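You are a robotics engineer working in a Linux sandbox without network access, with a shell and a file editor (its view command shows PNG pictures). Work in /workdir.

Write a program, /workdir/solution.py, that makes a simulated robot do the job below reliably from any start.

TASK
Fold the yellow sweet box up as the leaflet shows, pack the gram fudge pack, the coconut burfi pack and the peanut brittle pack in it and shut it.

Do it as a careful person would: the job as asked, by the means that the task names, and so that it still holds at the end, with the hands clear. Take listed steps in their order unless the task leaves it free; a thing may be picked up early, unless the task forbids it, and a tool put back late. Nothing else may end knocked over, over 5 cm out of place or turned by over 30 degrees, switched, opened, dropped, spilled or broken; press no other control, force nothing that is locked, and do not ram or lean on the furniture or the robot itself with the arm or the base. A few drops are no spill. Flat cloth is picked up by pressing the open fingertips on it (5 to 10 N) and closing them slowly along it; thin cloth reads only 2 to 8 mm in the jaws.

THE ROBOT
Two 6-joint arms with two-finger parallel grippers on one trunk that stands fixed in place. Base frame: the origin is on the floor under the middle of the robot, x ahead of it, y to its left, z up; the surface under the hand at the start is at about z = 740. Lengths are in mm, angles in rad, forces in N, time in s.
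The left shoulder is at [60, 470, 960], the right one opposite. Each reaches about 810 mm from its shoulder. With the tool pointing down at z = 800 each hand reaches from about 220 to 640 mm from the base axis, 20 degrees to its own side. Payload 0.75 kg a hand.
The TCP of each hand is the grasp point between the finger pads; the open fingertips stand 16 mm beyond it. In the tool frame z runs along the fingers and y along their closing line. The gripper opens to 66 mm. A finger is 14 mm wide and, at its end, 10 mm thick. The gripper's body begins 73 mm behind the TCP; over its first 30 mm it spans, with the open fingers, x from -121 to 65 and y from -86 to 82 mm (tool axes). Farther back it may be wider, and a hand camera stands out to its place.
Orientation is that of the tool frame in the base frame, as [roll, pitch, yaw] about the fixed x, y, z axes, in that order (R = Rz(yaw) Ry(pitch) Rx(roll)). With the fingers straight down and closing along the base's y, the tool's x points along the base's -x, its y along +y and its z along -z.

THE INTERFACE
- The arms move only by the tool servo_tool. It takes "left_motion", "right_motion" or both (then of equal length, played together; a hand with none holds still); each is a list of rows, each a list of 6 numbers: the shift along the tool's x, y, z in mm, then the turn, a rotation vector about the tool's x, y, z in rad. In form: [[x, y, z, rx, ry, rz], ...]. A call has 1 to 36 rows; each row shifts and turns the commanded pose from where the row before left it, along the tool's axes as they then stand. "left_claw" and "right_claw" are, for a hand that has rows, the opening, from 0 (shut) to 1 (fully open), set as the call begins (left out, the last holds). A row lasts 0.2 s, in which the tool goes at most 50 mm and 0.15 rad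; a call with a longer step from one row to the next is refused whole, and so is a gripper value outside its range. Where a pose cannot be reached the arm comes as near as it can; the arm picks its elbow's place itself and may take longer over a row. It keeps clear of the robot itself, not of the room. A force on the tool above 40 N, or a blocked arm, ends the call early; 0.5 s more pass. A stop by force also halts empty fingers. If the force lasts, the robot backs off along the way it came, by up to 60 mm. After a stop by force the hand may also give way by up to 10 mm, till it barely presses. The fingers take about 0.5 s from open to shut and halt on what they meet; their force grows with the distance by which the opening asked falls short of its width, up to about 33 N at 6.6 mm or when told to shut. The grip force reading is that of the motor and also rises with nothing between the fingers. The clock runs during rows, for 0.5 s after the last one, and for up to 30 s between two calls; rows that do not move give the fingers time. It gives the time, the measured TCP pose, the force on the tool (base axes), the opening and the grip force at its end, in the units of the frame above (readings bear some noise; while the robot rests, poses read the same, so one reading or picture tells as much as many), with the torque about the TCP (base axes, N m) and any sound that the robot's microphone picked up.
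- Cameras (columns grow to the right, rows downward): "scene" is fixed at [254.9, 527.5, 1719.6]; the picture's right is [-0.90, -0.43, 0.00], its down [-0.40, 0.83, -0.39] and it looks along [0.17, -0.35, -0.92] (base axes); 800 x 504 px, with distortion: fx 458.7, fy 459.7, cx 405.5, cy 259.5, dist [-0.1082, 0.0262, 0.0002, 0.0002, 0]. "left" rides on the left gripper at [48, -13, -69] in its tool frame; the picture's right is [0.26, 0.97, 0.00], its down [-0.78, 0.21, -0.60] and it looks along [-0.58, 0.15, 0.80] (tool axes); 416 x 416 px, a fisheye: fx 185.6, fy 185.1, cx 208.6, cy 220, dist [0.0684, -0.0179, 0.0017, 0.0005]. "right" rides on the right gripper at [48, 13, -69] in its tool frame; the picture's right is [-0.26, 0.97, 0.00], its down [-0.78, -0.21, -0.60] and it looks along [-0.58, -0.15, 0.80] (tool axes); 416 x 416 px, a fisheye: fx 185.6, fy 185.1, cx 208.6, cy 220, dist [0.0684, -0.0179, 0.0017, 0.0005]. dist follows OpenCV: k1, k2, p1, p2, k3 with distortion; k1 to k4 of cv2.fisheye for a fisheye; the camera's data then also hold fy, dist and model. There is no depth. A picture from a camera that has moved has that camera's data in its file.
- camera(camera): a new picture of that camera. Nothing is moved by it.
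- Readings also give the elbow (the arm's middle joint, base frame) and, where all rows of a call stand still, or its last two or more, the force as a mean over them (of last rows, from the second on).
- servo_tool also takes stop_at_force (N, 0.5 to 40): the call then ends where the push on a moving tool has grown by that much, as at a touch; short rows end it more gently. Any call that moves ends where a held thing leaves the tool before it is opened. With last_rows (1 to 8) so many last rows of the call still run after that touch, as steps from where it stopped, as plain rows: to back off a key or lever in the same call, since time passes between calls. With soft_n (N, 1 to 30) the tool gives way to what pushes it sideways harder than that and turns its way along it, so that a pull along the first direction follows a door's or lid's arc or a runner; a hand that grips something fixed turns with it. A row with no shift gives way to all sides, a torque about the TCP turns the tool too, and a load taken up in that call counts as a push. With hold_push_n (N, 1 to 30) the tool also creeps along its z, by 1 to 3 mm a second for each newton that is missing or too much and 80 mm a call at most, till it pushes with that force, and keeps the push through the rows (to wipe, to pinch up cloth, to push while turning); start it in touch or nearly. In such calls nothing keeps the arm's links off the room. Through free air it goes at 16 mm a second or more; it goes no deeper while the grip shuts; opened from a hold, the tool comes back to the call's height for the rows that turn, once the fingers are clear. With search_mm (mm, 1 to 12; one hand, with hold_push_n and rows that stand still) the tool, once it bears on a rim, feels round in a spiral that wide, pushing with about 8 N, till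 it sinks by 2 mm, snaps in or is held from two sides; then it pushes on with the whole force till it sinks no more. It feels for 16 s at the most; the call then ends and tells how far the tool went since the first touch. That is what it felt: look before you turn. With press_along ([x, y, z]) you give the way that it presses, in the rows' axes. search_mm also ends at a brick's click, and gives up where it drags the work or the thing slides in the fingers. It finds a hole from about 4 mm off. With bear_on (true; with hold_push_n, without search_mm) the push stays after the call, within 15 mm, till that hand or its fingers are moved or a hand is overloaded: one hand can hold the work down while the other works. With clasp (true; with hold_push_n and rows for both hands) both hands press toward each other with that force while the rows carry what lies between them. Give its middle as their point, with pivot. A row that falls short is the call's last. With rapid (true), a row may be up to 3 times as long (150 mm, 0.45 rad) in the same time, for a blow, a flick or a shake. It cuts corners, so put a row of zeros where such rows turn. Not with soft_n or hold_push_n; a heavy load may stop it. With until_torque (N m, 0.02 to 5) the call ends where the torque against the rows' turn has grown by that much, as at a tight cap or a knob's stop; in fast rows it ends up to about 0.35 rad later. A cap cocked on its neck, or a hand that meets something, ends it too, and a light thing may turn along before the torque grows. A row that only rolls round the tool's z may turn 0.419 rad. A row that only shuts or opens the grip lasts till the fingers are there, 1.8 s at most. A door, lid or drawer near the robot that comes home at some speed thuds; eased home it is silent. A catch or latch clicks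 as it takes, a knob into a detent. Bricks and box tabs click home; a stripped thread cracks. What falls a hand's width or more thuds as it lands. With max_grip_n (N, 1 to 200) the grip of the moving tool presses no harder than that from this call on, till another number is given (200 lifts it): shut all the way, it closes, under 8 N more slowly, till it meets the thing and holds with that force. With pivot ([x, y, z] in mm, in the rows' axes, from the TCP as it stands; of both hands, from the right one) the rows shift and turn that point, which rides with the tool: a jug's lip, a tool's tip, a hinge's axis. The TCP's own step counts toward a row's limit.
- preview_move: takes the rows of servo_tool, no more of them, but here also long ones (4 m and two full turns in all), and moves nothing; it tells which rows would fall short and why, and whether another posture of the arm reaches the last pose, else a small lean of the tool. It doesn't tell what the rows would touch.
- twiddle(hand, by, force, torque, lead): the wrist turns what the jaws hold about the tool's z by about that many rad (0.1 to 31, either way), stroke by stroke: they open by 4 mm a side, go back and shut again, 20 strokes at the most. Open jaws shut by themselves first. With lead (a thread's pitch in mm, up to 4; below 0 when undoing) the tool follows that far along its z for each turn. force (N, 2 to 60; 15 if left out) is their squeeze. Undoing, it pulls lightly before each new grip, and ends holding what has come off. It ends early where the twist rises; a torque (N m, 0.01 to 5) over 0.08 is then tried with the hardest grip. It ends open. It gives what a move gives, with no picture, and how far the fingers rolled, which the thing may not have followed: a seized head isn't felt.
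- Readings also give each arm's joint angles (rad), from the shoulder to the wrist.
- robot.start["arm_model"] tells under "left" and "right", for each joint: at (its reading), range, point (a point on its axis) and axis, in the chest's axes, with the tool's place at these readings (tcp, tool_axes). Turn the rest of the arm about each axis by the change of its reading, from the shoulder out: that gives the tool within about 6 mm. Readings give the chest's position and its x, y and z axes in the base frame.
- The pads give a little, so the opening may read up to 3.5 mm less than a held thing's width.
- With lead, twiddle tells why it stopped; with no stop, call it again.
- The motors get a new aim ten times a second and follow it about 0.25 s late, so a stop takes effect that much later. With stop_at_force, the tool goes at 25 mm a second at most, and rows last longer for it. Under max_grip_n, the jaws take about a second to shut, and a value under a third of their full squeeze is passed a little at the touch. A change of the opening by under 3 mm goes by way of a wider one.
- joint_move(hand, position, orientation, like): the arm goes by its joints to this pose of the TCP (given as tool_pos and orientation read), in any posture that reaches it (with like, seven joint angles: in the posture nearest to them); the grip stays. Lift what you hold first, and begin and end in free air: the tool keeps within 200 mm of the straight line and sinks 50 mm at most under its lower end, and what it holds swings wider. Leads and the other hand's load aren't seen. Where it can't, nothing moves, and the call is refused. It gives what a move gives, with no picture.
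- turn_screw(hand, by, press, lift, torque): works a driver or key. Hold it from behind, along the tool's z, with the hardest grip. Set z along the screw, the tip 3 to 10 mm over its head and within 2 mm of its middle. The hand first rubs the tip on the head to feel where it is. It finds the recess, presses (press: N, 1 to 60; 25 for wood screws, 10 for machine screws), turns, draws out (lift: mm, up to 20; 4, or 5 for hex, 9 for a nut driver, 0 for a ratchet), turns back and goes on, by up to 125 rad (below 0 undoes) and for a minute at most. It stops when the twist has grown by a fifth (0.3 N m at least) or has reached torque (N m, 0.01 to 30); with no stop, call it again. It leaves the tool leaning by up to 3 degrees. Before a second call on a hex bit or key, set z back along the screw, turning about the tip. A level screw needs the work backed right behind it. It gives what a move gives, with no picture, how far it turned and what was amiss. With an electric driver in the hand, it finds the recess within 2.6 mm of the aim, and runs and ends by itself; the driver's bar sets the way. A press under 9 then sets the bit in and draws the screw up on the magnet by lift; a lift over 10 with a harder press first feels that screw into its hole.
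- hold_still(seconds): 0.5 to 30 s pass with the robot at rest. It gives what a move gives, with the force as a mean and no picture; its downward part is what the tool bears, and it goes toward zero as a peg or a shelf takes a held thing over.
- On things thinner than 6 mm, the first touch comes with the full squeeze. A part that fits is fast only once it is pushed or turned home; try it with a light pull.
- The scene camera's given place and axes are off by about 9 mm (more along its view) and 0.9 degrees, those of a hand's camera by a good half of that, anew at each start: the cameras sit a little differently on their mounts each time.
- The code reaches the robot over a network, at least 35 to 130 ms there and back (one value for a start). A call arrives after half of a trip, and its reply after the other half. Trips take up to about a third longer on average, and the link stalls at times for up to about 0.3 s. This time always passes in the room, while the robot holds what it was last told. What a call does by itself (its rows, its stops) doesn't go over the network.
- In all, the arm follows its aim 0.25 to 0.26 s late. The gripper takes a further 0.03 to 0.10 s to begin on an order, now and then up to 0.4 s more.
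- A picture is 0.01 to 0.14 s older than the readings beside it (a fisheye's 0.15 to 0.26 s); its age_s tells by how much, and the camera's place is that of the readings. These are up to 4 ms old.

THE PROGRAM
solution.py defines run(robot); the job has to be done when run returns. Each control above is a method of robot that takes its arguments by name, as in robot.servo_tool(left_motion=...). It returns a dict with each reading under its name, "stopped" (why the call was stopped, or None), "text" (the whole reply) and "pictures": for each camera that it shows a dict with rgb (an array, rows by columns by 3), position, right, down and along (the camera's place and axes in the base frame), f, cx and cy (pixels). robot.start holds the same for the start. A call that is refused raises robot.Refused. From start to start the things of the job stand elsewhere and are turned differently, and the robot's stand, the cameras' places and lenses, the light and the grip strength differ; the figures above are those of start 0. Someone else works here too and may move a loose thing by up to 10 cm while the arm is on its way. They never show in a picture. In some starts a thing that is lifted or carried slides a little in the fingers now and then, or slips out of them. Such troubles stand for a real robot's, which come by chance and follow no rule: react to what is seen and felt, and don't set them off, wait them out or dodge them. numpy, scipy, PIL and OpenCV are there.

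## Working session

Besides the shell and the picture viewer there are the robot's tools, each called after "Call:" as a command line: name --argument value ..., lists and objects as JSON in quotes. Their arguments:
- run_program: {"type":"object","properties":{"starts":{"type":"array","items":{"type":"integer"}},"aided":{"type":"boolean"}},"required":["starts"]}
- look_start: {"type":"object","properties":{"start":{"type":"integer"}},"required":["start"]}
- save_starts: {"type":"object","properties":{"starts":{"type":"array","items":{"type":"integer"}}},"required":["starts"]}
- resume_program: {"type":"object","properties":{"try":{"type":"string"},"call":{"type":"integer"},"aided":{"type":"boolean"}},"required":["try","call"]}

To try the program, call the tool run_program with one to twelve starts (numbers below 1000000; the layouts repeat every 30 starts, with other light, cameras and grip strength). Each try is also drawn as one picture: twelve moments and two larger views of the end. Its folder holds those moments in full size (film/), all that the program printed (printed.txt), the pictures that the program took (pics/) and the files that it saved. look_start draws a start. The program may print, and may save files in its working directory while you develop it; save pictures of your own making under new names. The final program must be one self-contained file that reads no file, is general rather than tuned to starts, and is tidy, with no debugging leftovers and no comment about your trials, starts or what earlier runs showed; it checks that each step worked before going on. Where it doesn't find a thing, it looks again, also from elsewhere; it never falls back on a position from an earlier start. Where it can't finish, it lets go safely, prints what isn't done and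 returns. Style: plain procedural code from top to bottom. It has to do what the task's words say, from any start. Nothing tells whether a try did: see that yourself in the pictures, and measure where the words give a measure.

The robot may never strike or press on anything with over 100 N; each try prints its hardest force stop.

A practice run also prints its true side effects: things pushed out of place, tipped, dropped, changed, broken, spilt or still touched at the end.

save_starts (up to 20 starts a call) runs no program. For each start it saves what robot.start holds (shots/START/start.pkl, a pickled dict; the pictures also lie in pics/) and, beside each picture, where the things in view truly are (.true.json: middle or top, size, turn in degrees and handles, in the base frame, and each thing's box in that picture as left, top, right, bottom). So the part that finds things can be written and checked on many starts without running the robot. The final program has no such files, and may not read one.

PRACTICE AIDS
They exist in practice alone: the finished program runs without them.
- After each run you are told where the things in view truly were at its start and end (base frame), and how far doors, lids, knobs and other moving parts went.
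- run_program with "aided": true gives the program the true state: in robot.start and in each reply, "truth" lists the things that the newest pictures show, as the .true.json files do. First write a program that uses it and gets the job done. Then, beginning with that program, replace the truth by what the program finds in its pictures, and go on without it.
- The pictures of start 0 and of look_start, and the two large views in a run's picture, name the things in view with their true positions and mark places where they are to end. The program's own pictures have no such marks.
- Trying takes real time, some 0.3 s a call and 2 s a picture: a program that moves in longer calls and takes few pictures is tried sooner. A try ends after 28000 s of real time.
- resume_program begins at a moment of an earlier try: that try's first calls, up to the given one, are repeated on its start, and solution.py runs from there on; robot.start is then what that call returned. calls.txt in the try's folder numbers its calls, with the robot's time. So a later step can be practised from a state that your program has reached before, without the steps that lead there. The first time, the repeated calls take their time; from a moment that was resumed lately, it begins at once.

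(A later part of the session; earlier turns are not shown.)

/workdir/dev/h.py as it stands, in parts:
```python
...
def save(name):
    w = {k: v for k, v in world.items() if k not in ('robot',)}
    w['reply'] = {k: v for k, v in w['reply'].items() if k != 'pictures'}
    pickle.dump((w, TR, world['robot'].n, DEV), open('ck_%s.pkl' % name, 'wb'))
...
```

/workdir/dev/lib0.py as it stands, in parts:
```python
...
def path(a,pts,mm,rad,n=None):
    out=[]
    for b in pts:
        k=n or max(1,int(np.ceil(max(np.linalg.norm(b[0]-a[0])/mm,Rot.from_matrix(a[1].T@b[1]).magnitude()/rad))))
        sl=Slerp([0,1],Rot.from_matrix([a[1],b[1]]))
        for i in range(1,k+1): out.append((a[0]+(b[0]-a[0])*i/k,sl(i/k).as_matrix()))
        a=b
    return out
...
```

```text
truly, at the start (base frame, mm): yellow sweet box middle [351.0, 272.0, 741.0], turned -110.0 degrees; gram fudge pack middle [468.0, -126.0, 753.0], turned 95.0 degrees; yellow sweet box inside top [355.0, 270.0, 742.0], turned -110.0 degrees; coconut burfi pack middle [393.0, -130.0, 753.0], turned 90.0 degrees; peanut brittle pack middle [318.0, -134.0, 753.0], turned 94.0 degrees; yellow sweet box back wall middle [443.0, 238.0, 741.0], turned to -0.0 degrees (shut 90.0, open 0.0); yellow sweet box left back ear middle [484.0, 352.0, 741.0], turned to 0.0 degrees (shut 90.0, open 0.0); yellow sweet box right back ear middle [399.0, 124.0, 741.0], turned to 0.0 degrees (shut 90.0, open 0.0); yellow sweet box left outer wall middle [398.0, 397.0, 741.0], turned to -0.0 degrees (shut 90.0, open 0.0); yellow sweet box front wall middle [260.0, 306.0, 741.0], turned to 0.0 degrees (shut 90.0, open 0.0); yellow sweet box right outer wall middle [305.0, 146.0, 741.0], turned to 0.0 degrees (shut 90.0, open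 0.0); yellow sweet box lid middle [533.0, 204.0, 741.0], turned to -0.0 degrees (shut 90.0, open 0.0); yellow sweet box left wall top middle [411.0, 433.0, 741.0], turned to 0.0 degrees (shut 90.0, open 0.0); yellow sweet box right wall top middle [291.0, 110.0, 741.0], turned to 0.0 degrees (shut 90.0, open 0.0); yellow sweet box left front ear middle [304.0, 419.0, 741.0], turned to -0.0 degrees (shut 90.0, open 0.0); yellow sweet box right front ear middle [219.0, 191.0, 741.0], turned to -0.0 degrees (shut 90.0, open 0.0)
truly, at the end (base frame, mm): orange t-shirt middle [339.0, 762.0, 778.0]; small steel tray middle [393.0, -130.0, 744.0], turned 93.0 degrees; yellow sweet box left wall top middle [391.0, 439.0, 813.0], turned to 95.3 degrees (shut 90.0, open 0.0); yellow sweet box left outer wall middle [390.0, 442.0, 778.0], turned to 89.7 degrees (shut 90.0, open 0.0); blue plastic basin middle [445.0, 757.0, 765.0], turned -90.0 degrees; yellow sweet box left lid wing middle [395.0, 433.0, 784.0], turned to 91.2 degrees (shut 90.0, open 0.0); yellow sweet box left inner wall middle [393.0, 436.0, 778.0], turned to 84.1 degrees (shut 90.0, open 0.0); checked towel middle [543.0, 765.0, 769.0]; yellow sweet box lid middle [428.0, 352.0, 812.0], turned to 91.0 degrees (shut 90.0, open 0.0); yellow sweet box front wall middle [369.0, 328.0, 777.0], turned to 85.1 degrees (shut 90.0, open 0.0); yellow sweet box tuck flap middle [373.0, 329.0, 776.0], turned to 88.5 degrees (shut 90.0, open 0.0); yellow sweet box back wall middle [484.0, 376.0, 778.0], turned to 91.1 degrees (shut 90.0, open 0.0)
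truly, parts that move: yellow sweet box back wall turns from 90 (shut) to 0 (open) degrees: -0 at the start, -0 to 91.1 on the way, 91.1 at the end; yellow sweet box left back ear turns from 90 (shut) to 0 (open) degrees: 0 at the start, -62.1 to 153.8 on the way, 89.6 at the end; yellow sweet box right back ear turns from 90 (shut) to 0 (open) degrees: 0 at the start, -62.1 to 147.4 on the way, 89.6 at the end; yellow sweet box left outer wall turns from 90 (shut) to 0 (open) degrees: -0 at the start, -1.2 to 90.9 on the way, 89.7 at the end; yellow sweet box front wall turns from 90 (shut) to 0 (open) degrees: 0 at the start, 0 to 145.8 on the way, 85.1 at the end; yellow sweet box right outer wall turns from 90 (shut) to 0 (open) degrees: 0 at the start, -3.2 to 90.6 on the way, 89.6 at the end; yellow sweet box lid turns from 90 (shut) to 0 (open) degrees: -0 at the start, -35 to 91.1 on the way, 91 at the end; yellow sweet box left wall top turns from 90 (shut) to 0 (open) degrees: 0 at the start, -0.2 to 96.5 on the way, 95.3 at the end

start 133: the program ran to its end; ended at 1848 s after 956 calls; force stops 2, the hardest at 53 N; side effects: none; picture: runs/076_start133/film.png
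truly, at the start (base frame, mm): yellow sweet box middle [346.0, 309.0, 741.0], turned -99.0 degrees; gram fudge pack middle [476.0, 49.0, 753.0], turned -146.0 degrees; yellow sweet box inside top [350.0, 309.0, 742.0], turned -99.0 degrees; coconut burfi pack middle [516.0, -14.0, 753.0], turned -151.0 degrees; peanut brittle pack middle [556.0, -78.0, 753.0], turned -147.0 degrees; yellow sweet box left outer wall middle [367.0, 441.0, 741.0], turned to -0.0 degrees (shut 90.0, open 0.0); yellow sweet box left back ear middle [460.0, 415.0, 741.0], turned to 0.0 degrees (shut 90.0, open 0.0); yellow sweet box left wall top middle [373.0, 480.0, 741.0], turned to 0.0 degrees (shut 90.0, open 0.0); yellow sweet box right inner wall middle [314.0, 101.0, 741.0], turned to 0.0 degrees (shut 90.0, open 0.0); yellow sweet box back wall middle [443.0, 294.0, 741.0], turned to -0.0 degrees (shut 90.0, open 0.0); small steel tray middle [516.0, -14.0, 744.0], turned -148.0 degrees; yellow sweet box left front ear middle [270.0, 445.0, 741.0], turned to -0.0 degrees (shut 90.0, open 0.0); yellow sweet box left inner wall middle [379.0, 518.0, 741.0], turned to 0.0 degrees (shut 90.0, open 0.0); yellow sweet box front wall middle [250.0, 325.0, 741.0], turned to 0.0 degrees (shut 90.0, open 0.0); yellow sweet box right wall top middle [320.0, 139.0, 741.0], turned to 0.0 degrees (shut 90.0, open 0.0); yellow sweet box left lid wing middle [556.0, 393.0, 741.0], turned to 0.0 degrees (shut 90.0, open 0.0)
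truly, at the end (base frame, mm): yellow sweet box left wall top middle [387.0, 445.0, 813.0], turned to 95.2 degrees (shut 90.0, open 0.0); yellow sweet box left outer wall middle [386.0, 447.0, 778.0], turned to 89.7 degrees (shut 90.0, open 0.0); orange t-shirt middle [339.0, 862.0, 778.0]; yellow sweet box left lid wing middle [391.0, 438.0, 784.0], turned to 91.7 degrees (shut 90.0, open 0.0); yellow sweet box left inner wall middle [389.0, 442.0, 778.0], turned to 84.2 degrees (shut 90.0, open 0.0); small steel tray middle [516.0, -14.0, 744.0], turned -148.0 degrees; blue plastic basin middle [445.0, 857.0, 765.0], turned -90.0 degrees; yellow sweet box lid middle [427.0, 359.0, 812.0], turned to 91.0 degrees (shut 90.0, open 0.0); yellow sweet box front wall middle [369.0, 332.0, 777.0], turned to 85.1 degrees (shut 90.0, open 0.0); yellow sweet box tuck flap middle [374.0, 334.0, 776.0], turned to 88.5 degrees (shut 90.0, open 0.0); yellow sweet box back wall middle [482.0, 385.0, 778.0], turned to 91.1 degrees (shut 90.0, open 0.0); checked towel middle [543.0, 865.0, 769.0]
truly, parts that move: yellow sweet box left outer wall turns from 90 (shut) to 0 (open) degrees: -0 at the start, -0.4 to 91.2 on the way, 89.7 at the end; yellow sweet box left back ear turns from 90 (shut) to 0 (open) degrees: 0 at the start, -63.8 to 159.7 on the way, 89.6 at the end; yellow sweet box left wall top turns from 90 (shut) to 0 (open) degrees: 0 at the start, -0.3 to 99 on the way, 95.2 at the end; yellow sweet box right inner wall turns from 90 (shut) to 0 (open) degrees: 0 at the start, 0 to 106.3 on the way, 85.7 at the end; yellow sweet box back wall turns from 90 (shut) to 0 (open) degrees: -0 at the start, -0 to 100.7 on the way, 91.1 at the end; yellow sweet box left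 front ear turns from 90 (shut) to 0 (open) degrees: -0 at the start, -19.3 to 149 on the way, 89.5 at the end; yellow sweet box left inner wall turns from 90 (shut) to 0 (open) degrees: 0 at the start, 0 to 108.9 on the way, 84.2 at the end; yellow sweet box front wall turns from 90 (shut) to 0 (open) degrees: 0 at the start, 0 to 146.7 on the way, 85.1 at the end

start 134: the program ran to its end; ended at 1869 s after 960 calls; force stops 2, the hardest at 40 N; side effects: none; picture: runs/076_start134/film.png
truly, at the start (base frame, mm): yellow sweet box middle [442.0, 289.0, 741.0], turned -58.0 degrees; gram fudge pack middle [587.0, -237.0, 753.0], turned 24.0 degrees; yellow sweet box inside top [445.0, 291.0, 742.0], turned -58.0 degrees; coconut burfi pack middle [558.0, -168.0, 753.0], turned 19.0 degrees; peanut brittle pack middle [530.0, -99.0, 753.0], turned 23.0 degrees; yellow sweet box front wall middle [359.0, 237.0, 741.0], turned to 0.0 degrees (shut 90.0, open 0.0); yellow sweet box right front ear middle [425.0, 135.0, 741.0], turned to -0.0 degrees (shut 90.0, open 0.0); yellow sweet box right outer wall middle [513.0, 176.0, 741.0], turned to 0.0 degrees (shut 90.0, open 0.0); yellow sweet box left front ear middle [296.0, 341.0, 741.0], turned to -0.0 degrees (shut 90.0, open 0.0); yellow sweet box right wall top middle [534.0, 143.0, 741.0], turned to 0.0 degrees (shut 90.0, open 0.0); yellow sweet box right inner wall middle [554.0, 110.0, 741.0], turned to 0.0 degrees (shut 90.0, open 0.0); yellow sweet box left outer wall middle [370.0, 402.0, 741.0], turned to -0.0 degrees (shut 90.0, open 0.0); yellow sweet box back wall middle [524.0, 341.0, 741.0], turned to -0.0 degrees (shut 90.0, open 0.0); yellow sweet box right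 back ear middle [588.0, 237.0, 741.0], turned to 0.0 degrees (shut 90.0, open 0.0); yellow sweet box left wall top middle [350.0, 435.0, 741.0], turned to 0.0 degrees (shut 90.0, open 0.0); small steel tray middle [558.0, -168.0, 744.0], turned 22.0 degrees
truly, at the end (base frame, mm): orange t-shirt middle [438.0, 712.0, 778.0]; yellow sweet box left wall top middle [378.0, 442.0, 814.0], turned to 94.9 degrees (shut 90.0, open 0.0); yellow sweet box left outer wall middle [376.0, 445.0, 778.0], turned to 89.7 degrees (shut 90.0, open 0.0); yellow sweet box left lid wing middle [381.0, 436.0, 784.0], turned to 89.6 degrees (shut 90.0, open 0.0); yellow sweet box left inner wall middle [379.0, 439.0, 778.0], turned to 84.5 degrees (shut 90.0, open 0.0); small steel tray middle [558.0, -168.0, 744.0], turned 22.0 degrees; yellow sweet box lid middle [418.0, 357.0, 812.0], turned to 91.0 degrees (shut 90.0, open 0.0); blue plastic basin middle [545.0, 707.0, 765.0], turned -90.0 degrees; yellow sweet box front wall middle [360.0, 329.0, 777.0], turned to 85.0 degrees (shut 90.0, open 0.0); yellow sweet box tuck flap middle [365.0, 331.0, 776.0], turned to 88.5 degrees (shut 90.0, open 0.0); yellow sweet box back wall middle [473.0, 383.0, 778.0], turned to 91.1 degrees (shut 90.0, open 0.0)
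truly, parts that move: yellow sweet box front wall turns from 90 (shut) to 0 (open) degrees: 0 at the start, -2.3 to 146.9 on the way, 85 at the end; yellow sweet box right front ear turns from 90 (shut) to 0 (open) degrees: -0 at the start, -19.9 to 164.6 on the way, 89.5 at the end; yellow sweet box right outer wall turns from 90 (shut) to 0 (open) degrees: 0 at the start, -1.9 to 90.5 on the way, 89.6 at the end; yellow sweet box left front ear turns from 90 (shut) to 0 (open) degrees: -0 at the start, -19.9 to 148.3 on the way, 89.5 at the end; yellow sweet box right wall top turns from 90 (shut) to 0 (open) degrees: 0 at the start, -0.7 to 96.7 on the way, 93.5 at the end; yellow sweet box right inner wall turns from 90 (shut) to 0 (open) degrees: 0 at the start, 0 to 109.5 on the way, 85.9 at the end; yellow sweet box left outer wall turns from 90 (shut) to 0 (open) degrees: -0 at the start, -0.1 to 90.7 on the way, 89.7 at the end; yellow sweet box back wall turns from 90 (shut) to 0 (open) degrees: -0 at the start, -0.1 to 91.1 on the way, 91.1 at the end

start 136: the program ran to its end; ended at 1887 s after 965 calls; force stops 1, the hardest at 40 N; side effects: none; picture: runs/076_start136/film.png
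truly, at the start (base frame, mm): yellow sweet box middle [414.0, 272.0, 741.0], turned -85.0 degrees; gram fudge pack middle [582.0, -118.0, 753.0], turned 118.0 degrees; yellow sweet box inside top [418.0, 272.0, 742.0], turned -85.0 degrees; coconut burfi pack middle [514.0, -151.0, 753.0], turned 113.0 degrees; peanut brittle pack middle [447.0, -184.0, 753.0], turned 117.0 degrees; yellow sweet box front wall middle [317.0, 263.0, 741.0], turned to 0.0 degrees (shut 90.0, open 0.0); yellow sweet box right front ear middle [330.0, 142.0, 741.0], turned to -0.0 degrees (shut 90.0, open 0.0); yellow sweet box right outer wall middle [426.0, 139.0, 741.0], turned to 0.0 degrees (shut 90.0, open 0.0); yellow sweet box right wall top middle [430.0, 100.0, 741.0], turned to 0.0 degrees (shut 90.0, open 0.0); yellow sweet box left front ear middle [307.0, 384.0, 741.0], turned to -0.0 degrees (shut 90.0, open 0.0); yellow sweet box back wall middle [511.0, 281.0, 741.0], turned to 0.0 degrees (shut 90.0, open 0.0); yellow sweet box right back ear middle [521.0, 159.0, 741.0], turned to 0.0 degrees (shut 90.0, open 0.0); yellow sweet box right inner wall middle [433.0, 62.0, 741.0], turned to 0.0 degrees (shut 90.0, open 0.0); yellow sweet box left outer wall middle [402.0, 405.0, 741.0], turned to 0.0 degrees (shut 90.0, open 0.0); yellow sweet box left wall top middle [398.0, 444.0, 741.0], turned to 0.0 degrees (shut 90.0, open 0.0); yellow sweet box left back ear middle [499.0, 402.0, 741.0], turned to 0.0 degrees (shut 90.0, open 0.0)
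truly, at the end (base frame, mm): yellow sweet box left wall top middle [382.0, 442.0, 814.0], turned to 94.8 degrees (shut 90.0, open 0.0); orange t-shirt middle [439.0, 762.0, 778.0]; yellow sweet box left outer wall middle [381.0, 444.0, 778.0], turned to 89.7 degrees (shut 90.0, open 0.0); small steel tray middle [514.0, -151.0, 744.0], turned 116.0 degrees; yellow sweet box left lid wing middle [386.0, 435.0, 784.0], turned to 90.6 degrees (shut 90.0, open 0.0); yellow sweet box left inner wall middle [384.0, 439.0, 778.0], turned to 84.7 degrees (shut 90.0, open 0.0); yellow sweet box lid middle [418.0, 354.0, 812.0], turned to 91.0 degrees (shut 90.0, open 0.0); yellow sweet box front wall middle [358.0, 330.0, 777.0], turned to 85.0 degrees (shut 90.0, open 0.0); yellow sweet box tuck flap middle [363.0, 332.0, 776.0], turned to 88.5 degrees (shut 90.0, open 0.0); blue plastic basin middle [545.0, 757.0, 765.0], turned -90.0 degrees; yellow sweet box back wall middle [474.0, 377.0, 778.0], turned to 91.1 degrees (shut 90.0, open 0.0)
truly, parts that move: yellow sweet box front wall turns from 90 (shut) to 0 (open) degrees: 0 at the start, 0 to 145.1 on the way, 85 at the end; yellow sweet box right front ear turns from 90 (shut) to 0 (open) degrees: -0 at the start, -14.4 to 163.5 on the way, 89.5 at the end; yellow sweet box right outer wall turns from 90 (shut) to 0 (open) degrees: 0 at the start, -1.4 to 90.4 on the way, 89.6 at the end; yellow sweet box right wall top turns from 90 (shut) to 0 (open) degrees: 0 at the start, -0.5 to 96.1 on the way, 93.4 at the end; yellow sweet box left front ear turns from 90 (shut) to 0 (open) degrees: -0 at the start, -14.4 to 150.9 on the way, 89.5 at the end; yellow sweet box back wall turns from 90 (shut) to 0 (open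) degrees: 0 at the start, 0 to 91.1 on the way, 91.1 at the end; yellow sweet box right back ear turns from 90 (shut) to 0 (open) degrees: 0 at the start, -64 to 147.7 on the way, 89.5 at the end; yellow sweet box right inner wall turns from 90 (shut) to 0 (open) degrees: 0 at the start, 0 to 109.5 on the way, 86 at the end

start 146: the program ran to its end; ended at 1903 s after 965 calls; force stops 0; side effects: none; picture: runs/076_start146/film.png
truly, at the start (base frame, mm): yellow sweet box middle [347.0, 380.0, 741.0], turned -78.0 degrees; gram fudge pack middle [457.0, -81.0, 753.0], turned -60.0 degrees; yellow sweet box inside top [351.0, 381.0, 742.0], turned -78.0 degrees; coconut burfi pack middle [523.0, -45.0, 753.0], turned -65.0 degrees; peanut brittle pack middle [589.0, -9.0, 753.0], turned -61.0 degrees; yellow sweet box front wall middle [252.0, 359.0, 741.0], turned to 0.0 degrees (shut 90.0, open 0.0); yellow sweet box right front ear middle [278.0, 241.0, 741.0], turned to -0.0 degrees (shut 90.0, open 0.0); yellow sweet box right outer wall middle [375.0, 249.0, 741.0], turned to 0.0 degrees (shut 90.0, open 0.0); yellow sweet box back wall middle [442.0, 400.0, 741.0], turned to 0.0 degrees (shut 90.0, open 0.0); yellow sweet box left front ear middle [227.0, 478.0, 741.0], turned to 0.0 degrees (shut 90.0, open 0.0); yellow sweet box left outer wall middle [318.0, 510.0, 741.0], turned to 0.0 degrees (shut 90.0, open 0.0); yellow sweet box right wall top middle [383.0, 211.0, 741.0], turned to 0.0 degrees (shut 90.0, open 0.0); yellow sweet box right back ear middle [466.0, 281.0, 741.0], turned to 0.0 degrees (shut 90.0, open 0.0); yellow sweet box left wall top middle [310.0, 549.0, 741.0], turned to 0.0 degrees (shut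 90.0, open 0.0); yellow sweet box left back ear middle [415.0, 519.0, 741.0], turned to 0.0 degrees (shut 90.0, open 0.0); yellow sweet box right inner wall middle [391.0, 174.0, 741.0], turned to 0.0 degrees (shut 90.0, open 0.0)
truly, at the end (base frame, mm): yellow sweet box left wall top middle [385.0, 440.0, 813.0], turned to 95.3 degrees (shut 90.0, open 0.0); orange t-shirt middle [389.0, 812.0, 778.0]; yellow sweet box left outer wall middle [384.0, 442.0, 778.0], turned to 89.7 degrees (shut 90.0, open 0.0); yellow sweet box left lid wing middle [389.0, 433.0, 784.0], turned to 90.7 degrees (shut 90.0, open 0.0); yellow sweet box left inner wall middle [387.0, 437.0, 778.0], turned to 84.1 degrees (shut 90.0, open 0.0); small steel tray middle [523.0, -45.0, 744.0], turned -62.0 degrees; blue plastic basin middle [495.0, 807.0, 765.0], turned -90.0 degrees; yellow sweet box lid middle [427.0, 355.0, 812.0], turned to 91.0 degrees (shut 90.0, open 0.0); yellow sweet box front wall middle [369.0, 327.0, 777.0], turned to 85.3 degrees (shut 90.0, open 0.0); yellow sweet box tuck flap middle [373.0, 329.0, 776.0], turned to 88.5 degrees (shut 90.0, open 0.0); yellow sweet box back wall middle [481.0, 381.0, 778.0], turned to 91.1 degrees (shut 90.0, open 0.0); checked towel middle [593.0, 815.0, 769.0]
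truly, parts that move: yellow sweet box front wall turns from 90 (shut) to 0 (open) degrees: 0 at the start, 0 to 148 on the way, 85.3 at the end; yellow sweet box right front ear turns from 90 (shut) to 0 (open) degrees: -0 at the start, -23 to 164.2 on the way, 89.6 at the end; yellow sweet box right outer wall turns from 90 (shut) to 0 (open) degrees: 0 at the start, -1.2 to 90.4 on the way, 89.6 at the end; yellow sweet box back wall turns from 90 (shut) to 0 (open) degrees: 0 at the start, -0.1 to 91.1 on the way, 91.1 at the end; yellow sweet box left front ear turns from 90 (shut) to 0 (open) degrees: 0 at the start, -23 to 157.9 on the way, 89.5 at the end; yellow sweet box left outer wall turns from 90 (shut) to 0 (open) degrees: 0 at the start, -0.1 to 90.6 on the way, 89.7 at the end; yellow sweet box right wall top turns from 90 (shut) to 0 (open) degrees: 0 at the start, -0.7 to 96.6 on the way, 93.5 at the end; yellow sweet box right back ear turns from 90 (shut) to 0 (open) degrees: 0 at the start, -56.5 to 151.9 on the way, 89.5 at the end

start 149: the program ran to its end; ended at 1979 s after 986 calls; force stops 1, the hardest at 40 N; side effects: none; picture: runs/076_start149/film.png
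truly, at the start (base frame, mm): yellow sweet box middle [401.0, 309.0, 741.0], turned -76.0 degrees; gram fudge pack middle [587.0, -8.0, 753.0], turned 128.0 degrees; yellow sweet box inside top [405.0, 310.0, 742.0], turned -76.0 degrees; coconut burfi pack middle [527.0, -52.0, 753.0], turned 123.0 degrees; peanut brittle pack middle [466.0, -96.0, 753.0], turned 127.0 degrees; yellow sweet box front wall middle [307.0, 286.0, 741.0], turned to 0.0 degrees (shut 90.0, open 0.0); yellow sweet box right front ear middle [336.0, 168.0, 741.0], turned to -0.0 degrees (shut 90.0, open 0.0); yellow sweet box right outer wall middle [432.0, 179.0, 741.0], turned to 0.0 degrees (shut 90.0, open 0.0); small steel tray middle [527.0, -52.0, 744.0], turned 126.0 degrees; yellow sweet box right inner wall middle [451.0, 104.0, 741.0], turned to 0.0 degrees (shut 90.0, open 0.0); yellow sweet box right wall top middle [442.0, 141.0, 741.0], turned to 0.0 degrees (shut 90.0, open 0.0); yellow sweet box back wall middle [496.0, 332.0, 741.0], turned to -0.0 degrees (shut 90.0, open 0.0); yellow sweet box right back ear middle [523.0, 213.0, 741.0], turned to 0.0 degrees (shut 90.0, open 0.0); yellow sweet box left front ear middle [279.0, 405.0, 741.0], turned to -0.0 degrees (shut 90.0, open 0.0); yellow sweet box left outer wall middle [370.0, 439.0, 741.0], turned to 0.0 degrees (shut 90.0, open 0.0); yellow sweet box left back ear middle [466.0, 450.0, 741.0], turned to 0.0 degrees (shut 90.0, open 0.0)
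truly, at the end (base frame, mm): yellow sweet box middle [420.0, 355.0, 741.0], turned -67.0 degrees; yellow sweet box left wall top middle [383.0, 441.0, 814.0], turned to 94.8 degrees (shut 90.0, open 0.0); yellow sweet box left outer wall middle [382.0, 444.0, 778.0], turned to 89.6 degrees (shut 90.0, open 0.0); yellow sweet box left lid wing middle [389.0, 435.0, 784.0], turned to 90.9 degrees (shut 90.0, open 0.0); orange t-shirt middle [439.0, 812.0, 778.0]; small steel tray middle [527.0, -52.0, 744.0], turned 126.0 degrees; yellow sweet box lid middle [422.0, 355.0, 812.0], turned to 92.7 degrees (shut 90.0, open 0.0); yellow sweet box front wall middle [361.0, 329.0, 777.0], turned to 85.0 degrees (shut 90.0, open 0.0); yellow sweet box tuck flap middle [367.0, 332.0, 776.0], turned to 86.7 degrees (shut 90.0, open 0.0); yellow sweet box back wall middle [477.0, 379.0, 778.0], turned to 89.4 degrees (shut 90.0, open 0.0); blue plastic basin middle [545.0, 807.0, 765.0], turned -90.0 degrees
truly, parts that move: yellow sweet box front wall turns from 90 (shut) to 0 (open) degrees: 0 at the start, 0 to 146.2 on the way, 85 at the end; yellow sweet box right front ear turns from 90 (shut) to 0 (open) degrees: -0 at the start, -18 to 164 on the way, 89.5 at the end; yellow sweet box right outer wall turns from 90 (shut) to 0 (open) degrees: 0 at the start, -1.6 to 90.5 on the way, 89.6 at the end; yellow sweet box right inner wall turns from 90 (shut) to 0 (open) degrees: 0 at the start, 0 to 109.4 on the way, 85.8 at the end; yellow sweet box right wall top turns from 90 (shut) to 0 (open) degrees: 0 at the start, -0.6 to 96.8 on the way, 93.7 at the end; yellow sweet box back wall turns from 90 (shut) to 0 (open) degrees: -0 at the start, -0 to 91.1 on the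 way, 89.4 at the end; yellow sweet box right back ear turns from 90 (shut) to 0 (open) degrees: 0 at the start, -58.9 to 151.5 on the way, 89.5 at the end; yellow sweet box left front ear turns from 90 (shut) to 0 (open) degrees: -0 at the start, -18 to 152.2 on the way, 89.5 at the end
```

```bash
cd /workdir && python3 - <<'EOF'
import glob,os
from PIL import Image,ImageDraw
S=[121,122,124,126,127,128,129,133,134,136,146,149]
W=Image.new('RGB',(4*400,3*440))
for i,s in enumerate(S):
    fs=sorted(glob.glob(f'runs/076_start{s}/pics/*.png'),key=lambda f:int(os.path.basename(f).split('_')[0]))
    a=Image.open(fs[-4]).convert('RGB').crop((8,0,408,220)); b=Image.open(fs[-1]).convert('RGB').crop((8,0,408,220))
    W.paste(a,(400*(i%4),440*(i//4))); W.paste(b,(400*(i%4),440*(i//4)+220))
    ImageDraw.Draw(W).text((400*(i%4)+4,440*(i//4)+4),str(s),fill='white')
    n=[(int(os.path.basename(f).split('_')[0]),f.split('_')[-1][0]) for f in fs]
    print(s,repr(open(f'runs/076_start{s}/printed.txt').read()),' '.join('%d%s'%x for x in n[-38:]))
W.save('tmp/end076.png')
EOF
```

```text
121 '' 660l 675l 678l 703l 706l 741l 744l 756l 759l 773l 776l 796l 799l 805l 808l 817l 832l 835l 840r 843r 862l 865l 876l 892l 895l 900r 903r 920l 923l 934l 946l 949l 960l 963l 979l 982l 1010l 1013l
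122 '' 649l 673l 677l 711l 714l 727l 730l 742l 745l 767l 770l 775r 778r 797l 800l 811l 824l 827l 832r 836r 855l 858l 869l 884l 887l 893r 896r 915l 918l 929l 945l 949l 959l 962l 979l 983l 1008l 1011l
124 '' 670l 693l 696l 730l 733l 747l 750l 763l 766l 789l 792l 797r 800r 819l 822l 833l 849l 852l 857r 860r 880l 883l 895l 908l 911l 916l 919l 930l 947l 950l 960l 963l 973l 977l 993l 996l 1024l 1027l
126 '' 921l 924l 945l 948l 953r 956r 975l 978l 990l 993l 995s 998r 1001r 1006l 1009l 1020l 1033l 1036l 1041r 1044r 1065l 1068l 1079l 1094l 1097l 1102r 1105r 1124l 1127l 1138l 1151l 1154l 1164l 1167l 1186l 1189l 1214l 1217l
127 '' 750l 771l 774l 789l 792l 827l 830l 844l 847l 860l 863l 882l 885l 890r 893r 911l 914l 925l 942l 945l 951r 954r 972l 975l 986l 1000l 1003l 1009r 1012r 1030l 1033l 1044l 1058l 1061l 1077l 1080l 1108l 1111l
128 '' 686l 699l 702l 726l 729l 762l 765l 779l 782l 794l 797l 819l 822l 828r 831r 851l 854l 864l 879l 883l 888r 891r 911l 914l 925l 940l 943l 948r 951r 967l 970l 978l 990l 993l 1010l 1013l 1041l 1044l
129 '' 593l 608l 611l 633l 636l 669l 672l 687l 690l 702l 705l 726l 729l 734r 737r 756l 759l 770l 786l 789l 794r 798r 816l 819l 830l 846l 849l 855r 858r 874l 877l 888l 902l 905l 924l 927l 955l 958l
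133 '' 649l 661l 664l 687l 690l 725l 728l 742l 745l 758l 761l 782l 785l 790l 793l 804l 818l 821l 827r 830r 850l 853l 864l 882l 885l 890r 893r 911l 914l 925l 943l 946l 956l 959l 976l 979l 1006l 1009l
134 '' 653l 677l 680l 718l 721l 732l 735l 748l 751l 768l 771l 777r 780r 799l 802l 813l 826l 830l 835r 838r 858l 861l 872l 887l 890l 895r 898r 918l 921l 932l 950l 953l 963l 966l 984l 987l 1013l 1016l
136 '' 660l 684l 687l 716l 720l 734l 737l 750l 753l 774l 777l 783r 786r 804l 807l 818l 834l 837l 842r 845r 865l 868l 878l 896l 899l 904r 907r 925l 928l 938l 955l 958l 968l 971l 988l 991l 1018l 1021l
146 '' 657l 679l 683l 720l 723l 738l 741l 754l 757l 777l 780l 785r 788r 809l 812l 823l 837l 840l 846l 849l 865l 868l 879l 896l 899l 904l 907l 923l 926l 937l 954l 957l 967l 970l 986l 989l 1016l 1019l
149 '' 757l 760l 766l 769l 782l 785l 787s 790r 793r 798l 801l 820l 823l 834l 848l 851l 856r 859r 864l 867l 887l 890l 901l 916l 919l 924r 927r 948l 951l 962l 976l 979l 989l 992l 1010l 1013l 1040l 1043l
```

View /workdir/tmp/end076.png

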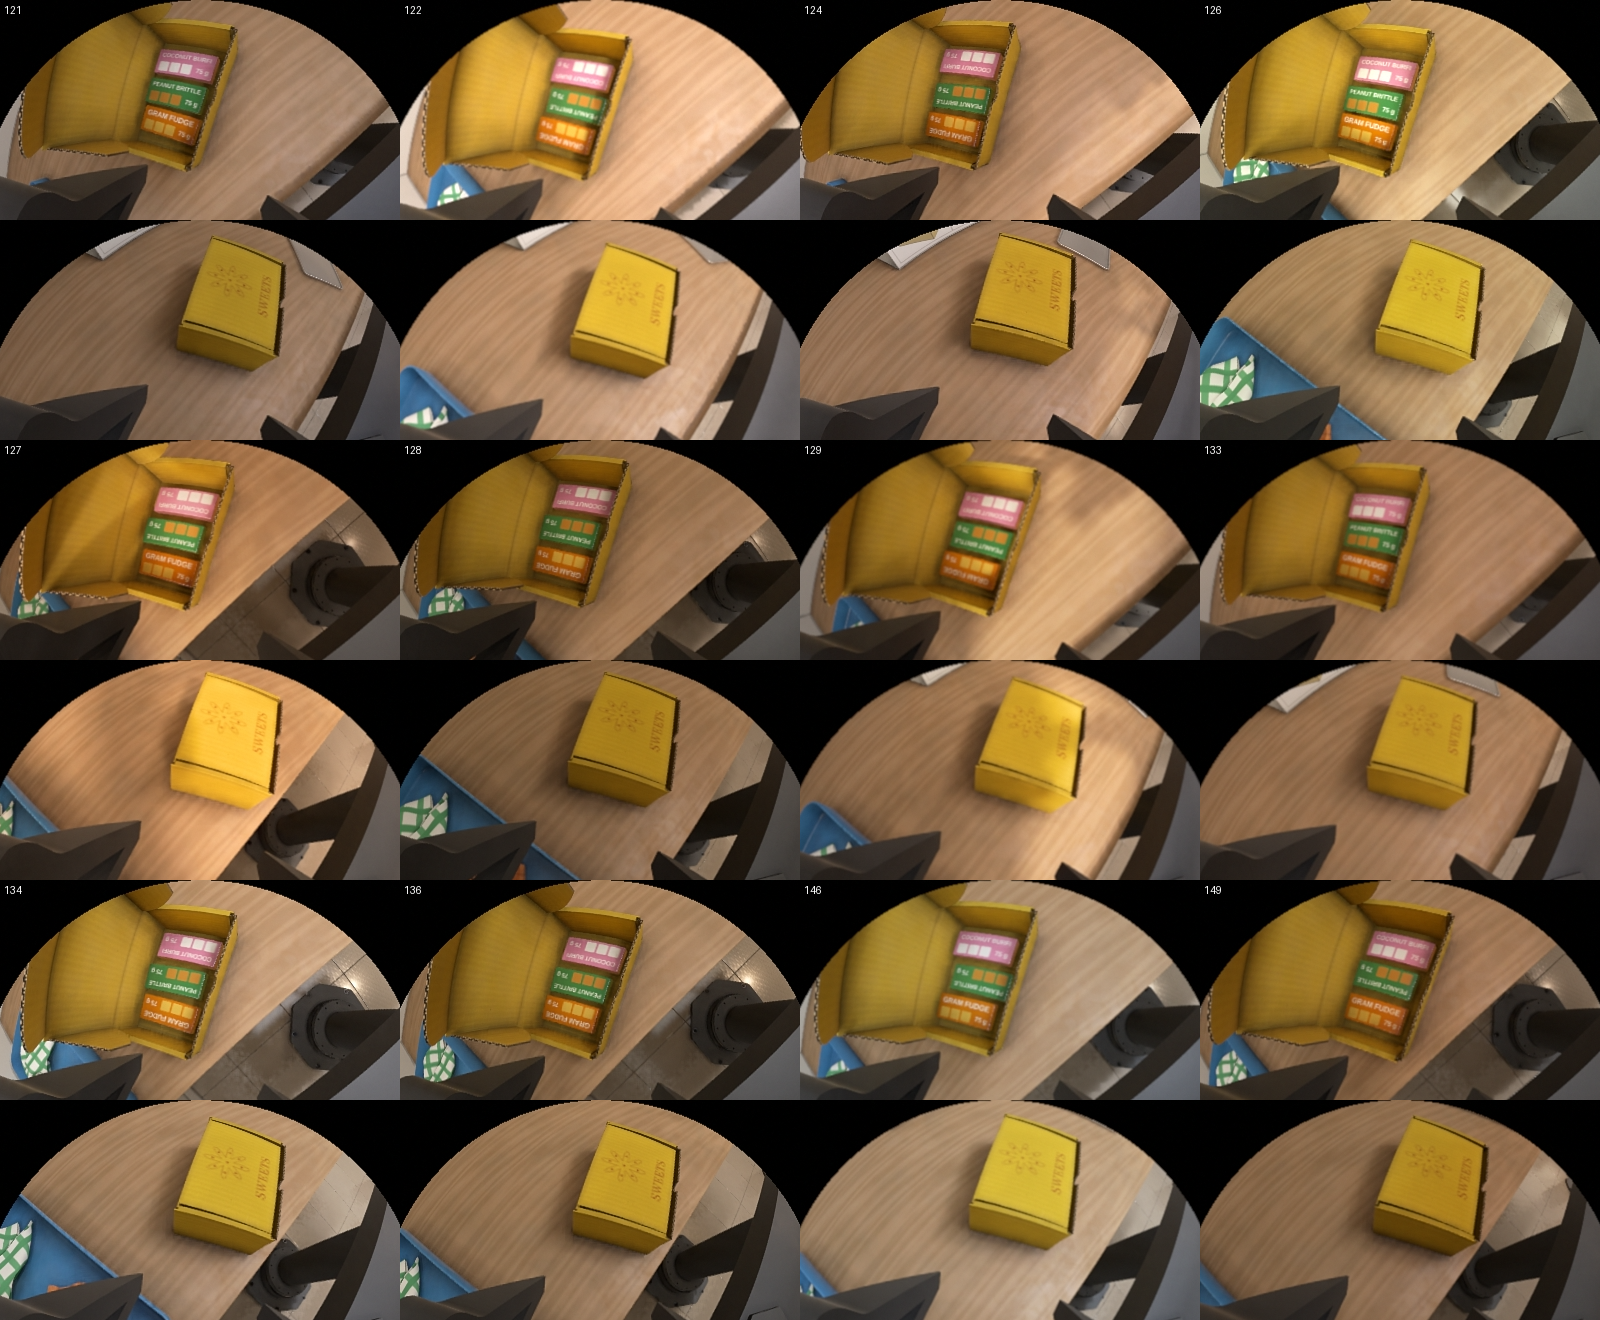

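```bash
cd /workdir && python3 - <<'EOF'
import glob,os
from PIL import Image,ImageDraw
T=[(126,n) for n in ('956_right','975_left','978_left','990_left','998_right','1009_left')]+[(149,n) for n in ('769_left','782_left','790_right','801_left','859_right','867_left')]
W=Image.new('RGB',(6*280,2*280))
for i,(s,n) in enumerate(T):
    W.paste(Image.open(f'runs/076_start{s}/pics/{n}.png').convert('RGB').resize((280,280),Image.LANCZOS),(280*(i%6),280*(i//6)))
    ImageDraw.Draw(W).text((280*(i%6)+2,280*(i//6)+2),f'{s} {n}',fill='white')
W.save('tmp/v.png')
EOF
for s in 126 133 134 136 149; do echo $s; grep -v -E "^[0-9]+ [0-9.]+ s (servo_tool|hold_still|camera)$" runs/076_start$s/calls.txt | head; done; ls runs/076_start126/pics | grep png | sort -n | tr '\n' ' ' | sed 's/.png//g; s/_left/l/g; s/_right/r/g'; echo; cmp solution.py runs/076_start121/solution.py && echo same; python3 -m pyflakes solution.py 2>&1 | head -5; grep -n "#" solution.py | grep -v -- "-----" | head
```

```text
126
133
134
136
149
000l 000r 000_scene 003l 007_scene 011l 015l 018l 022l 026l 030l 034l 037l 043r 047r 050r 055r 059r 062r 065_scene 068l 072_scene 076l 079l 083l 086l 090l 094l 097l 101l 106r 109r 113r 116r 120r 123r 125_scene 126_scene 129r 132r 138l 141l 173l 176l 206l 210l 240l 243l 271l 274l 301l 304l 333l 337l 349l 352l 372l 375l 400l 403l 434l 437l 464l 468l 479l 482l 501l 504l 521l 524l 538l 541l 555l 558l 576l 579l 596l 599l 611l 614l 639l 642l 652l 655l 691l 695l 708l 711l 725l 728l 748l 752l 763l 766l 779l 782l 794l 797l 816l 819l 831l 834l 855l 858l 889l 892l 905l 908l 921l 924l 945l 948l 953r 956r 975l 978l 990l 993l 995_scene 998r 1001r 1006l 1009l 1020l 1033l 1036l 1041r 1044r 1065l 1068l 1079l 1094l 1097l 1102r 1105r 1124l 1127l 1138l 1151l 1154l 1164l 1167l 1186l 1189l 1214l 1217l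 
same
python3.13: No module named pyflakes
783:# name: parent, a point of the crease, the way the flat panel points from it, corners on the flat blank
```

View /workdir/tmp/v.png

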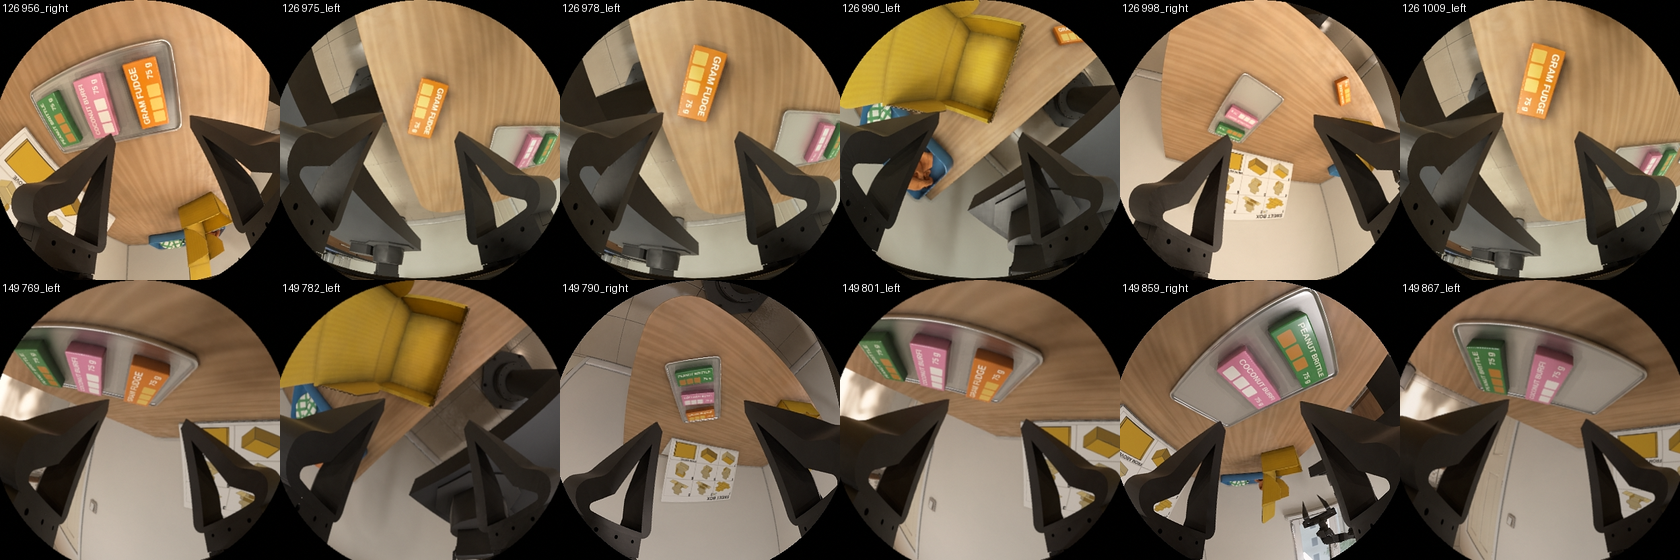

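```bash
cd /workdir && python3 - <<'EOF'
import ast,re
s=open('solution.py').read(); t=ast.parse(s)
names=[n.name for n in t.body if isinstance(n,(ast.FunctionDef,ast.ClassDef))]
names+=[x.id for n in t.body if isinstance(n,ast.Assign) for g in n.targets for x in ast.walk(g) if isinstance(x,ast.Name)]
print('unused:',[n for n in names if len(re.findall(r'\b%s\b'%n,s))<2 and n!='run'])
print('imports:',[ast.unparse(n) for n in t.body if isinstance(n,(ast.Import,ast.ImportFrom))])
print('prints:',s.count('print('),'| file access:',re.findall(r'\bopen\(|pickle|imread|np\.load',s),'| trial words:',re.findall(r'(?i)\b(trial|debug|todo|truth|aided|start \d+|run \d+)\b',s),'| lines',s.count('\n'))
EOF
cmp solution.py runs/076_start149/solution.py && echo "identical to the tested file"
```

```text
unused: []
imports: ['from itertools import product', 'import cv2', 'import numpy as np', 'from scipy.ndimage import map_coordinates', 'from scipy.optimize import least_squares', 'from scipy.spatial.transform import Rotation, Slerp']
prints: 7 | file access: [] | trial words: [] | lines 2094
identical to the tested file
```

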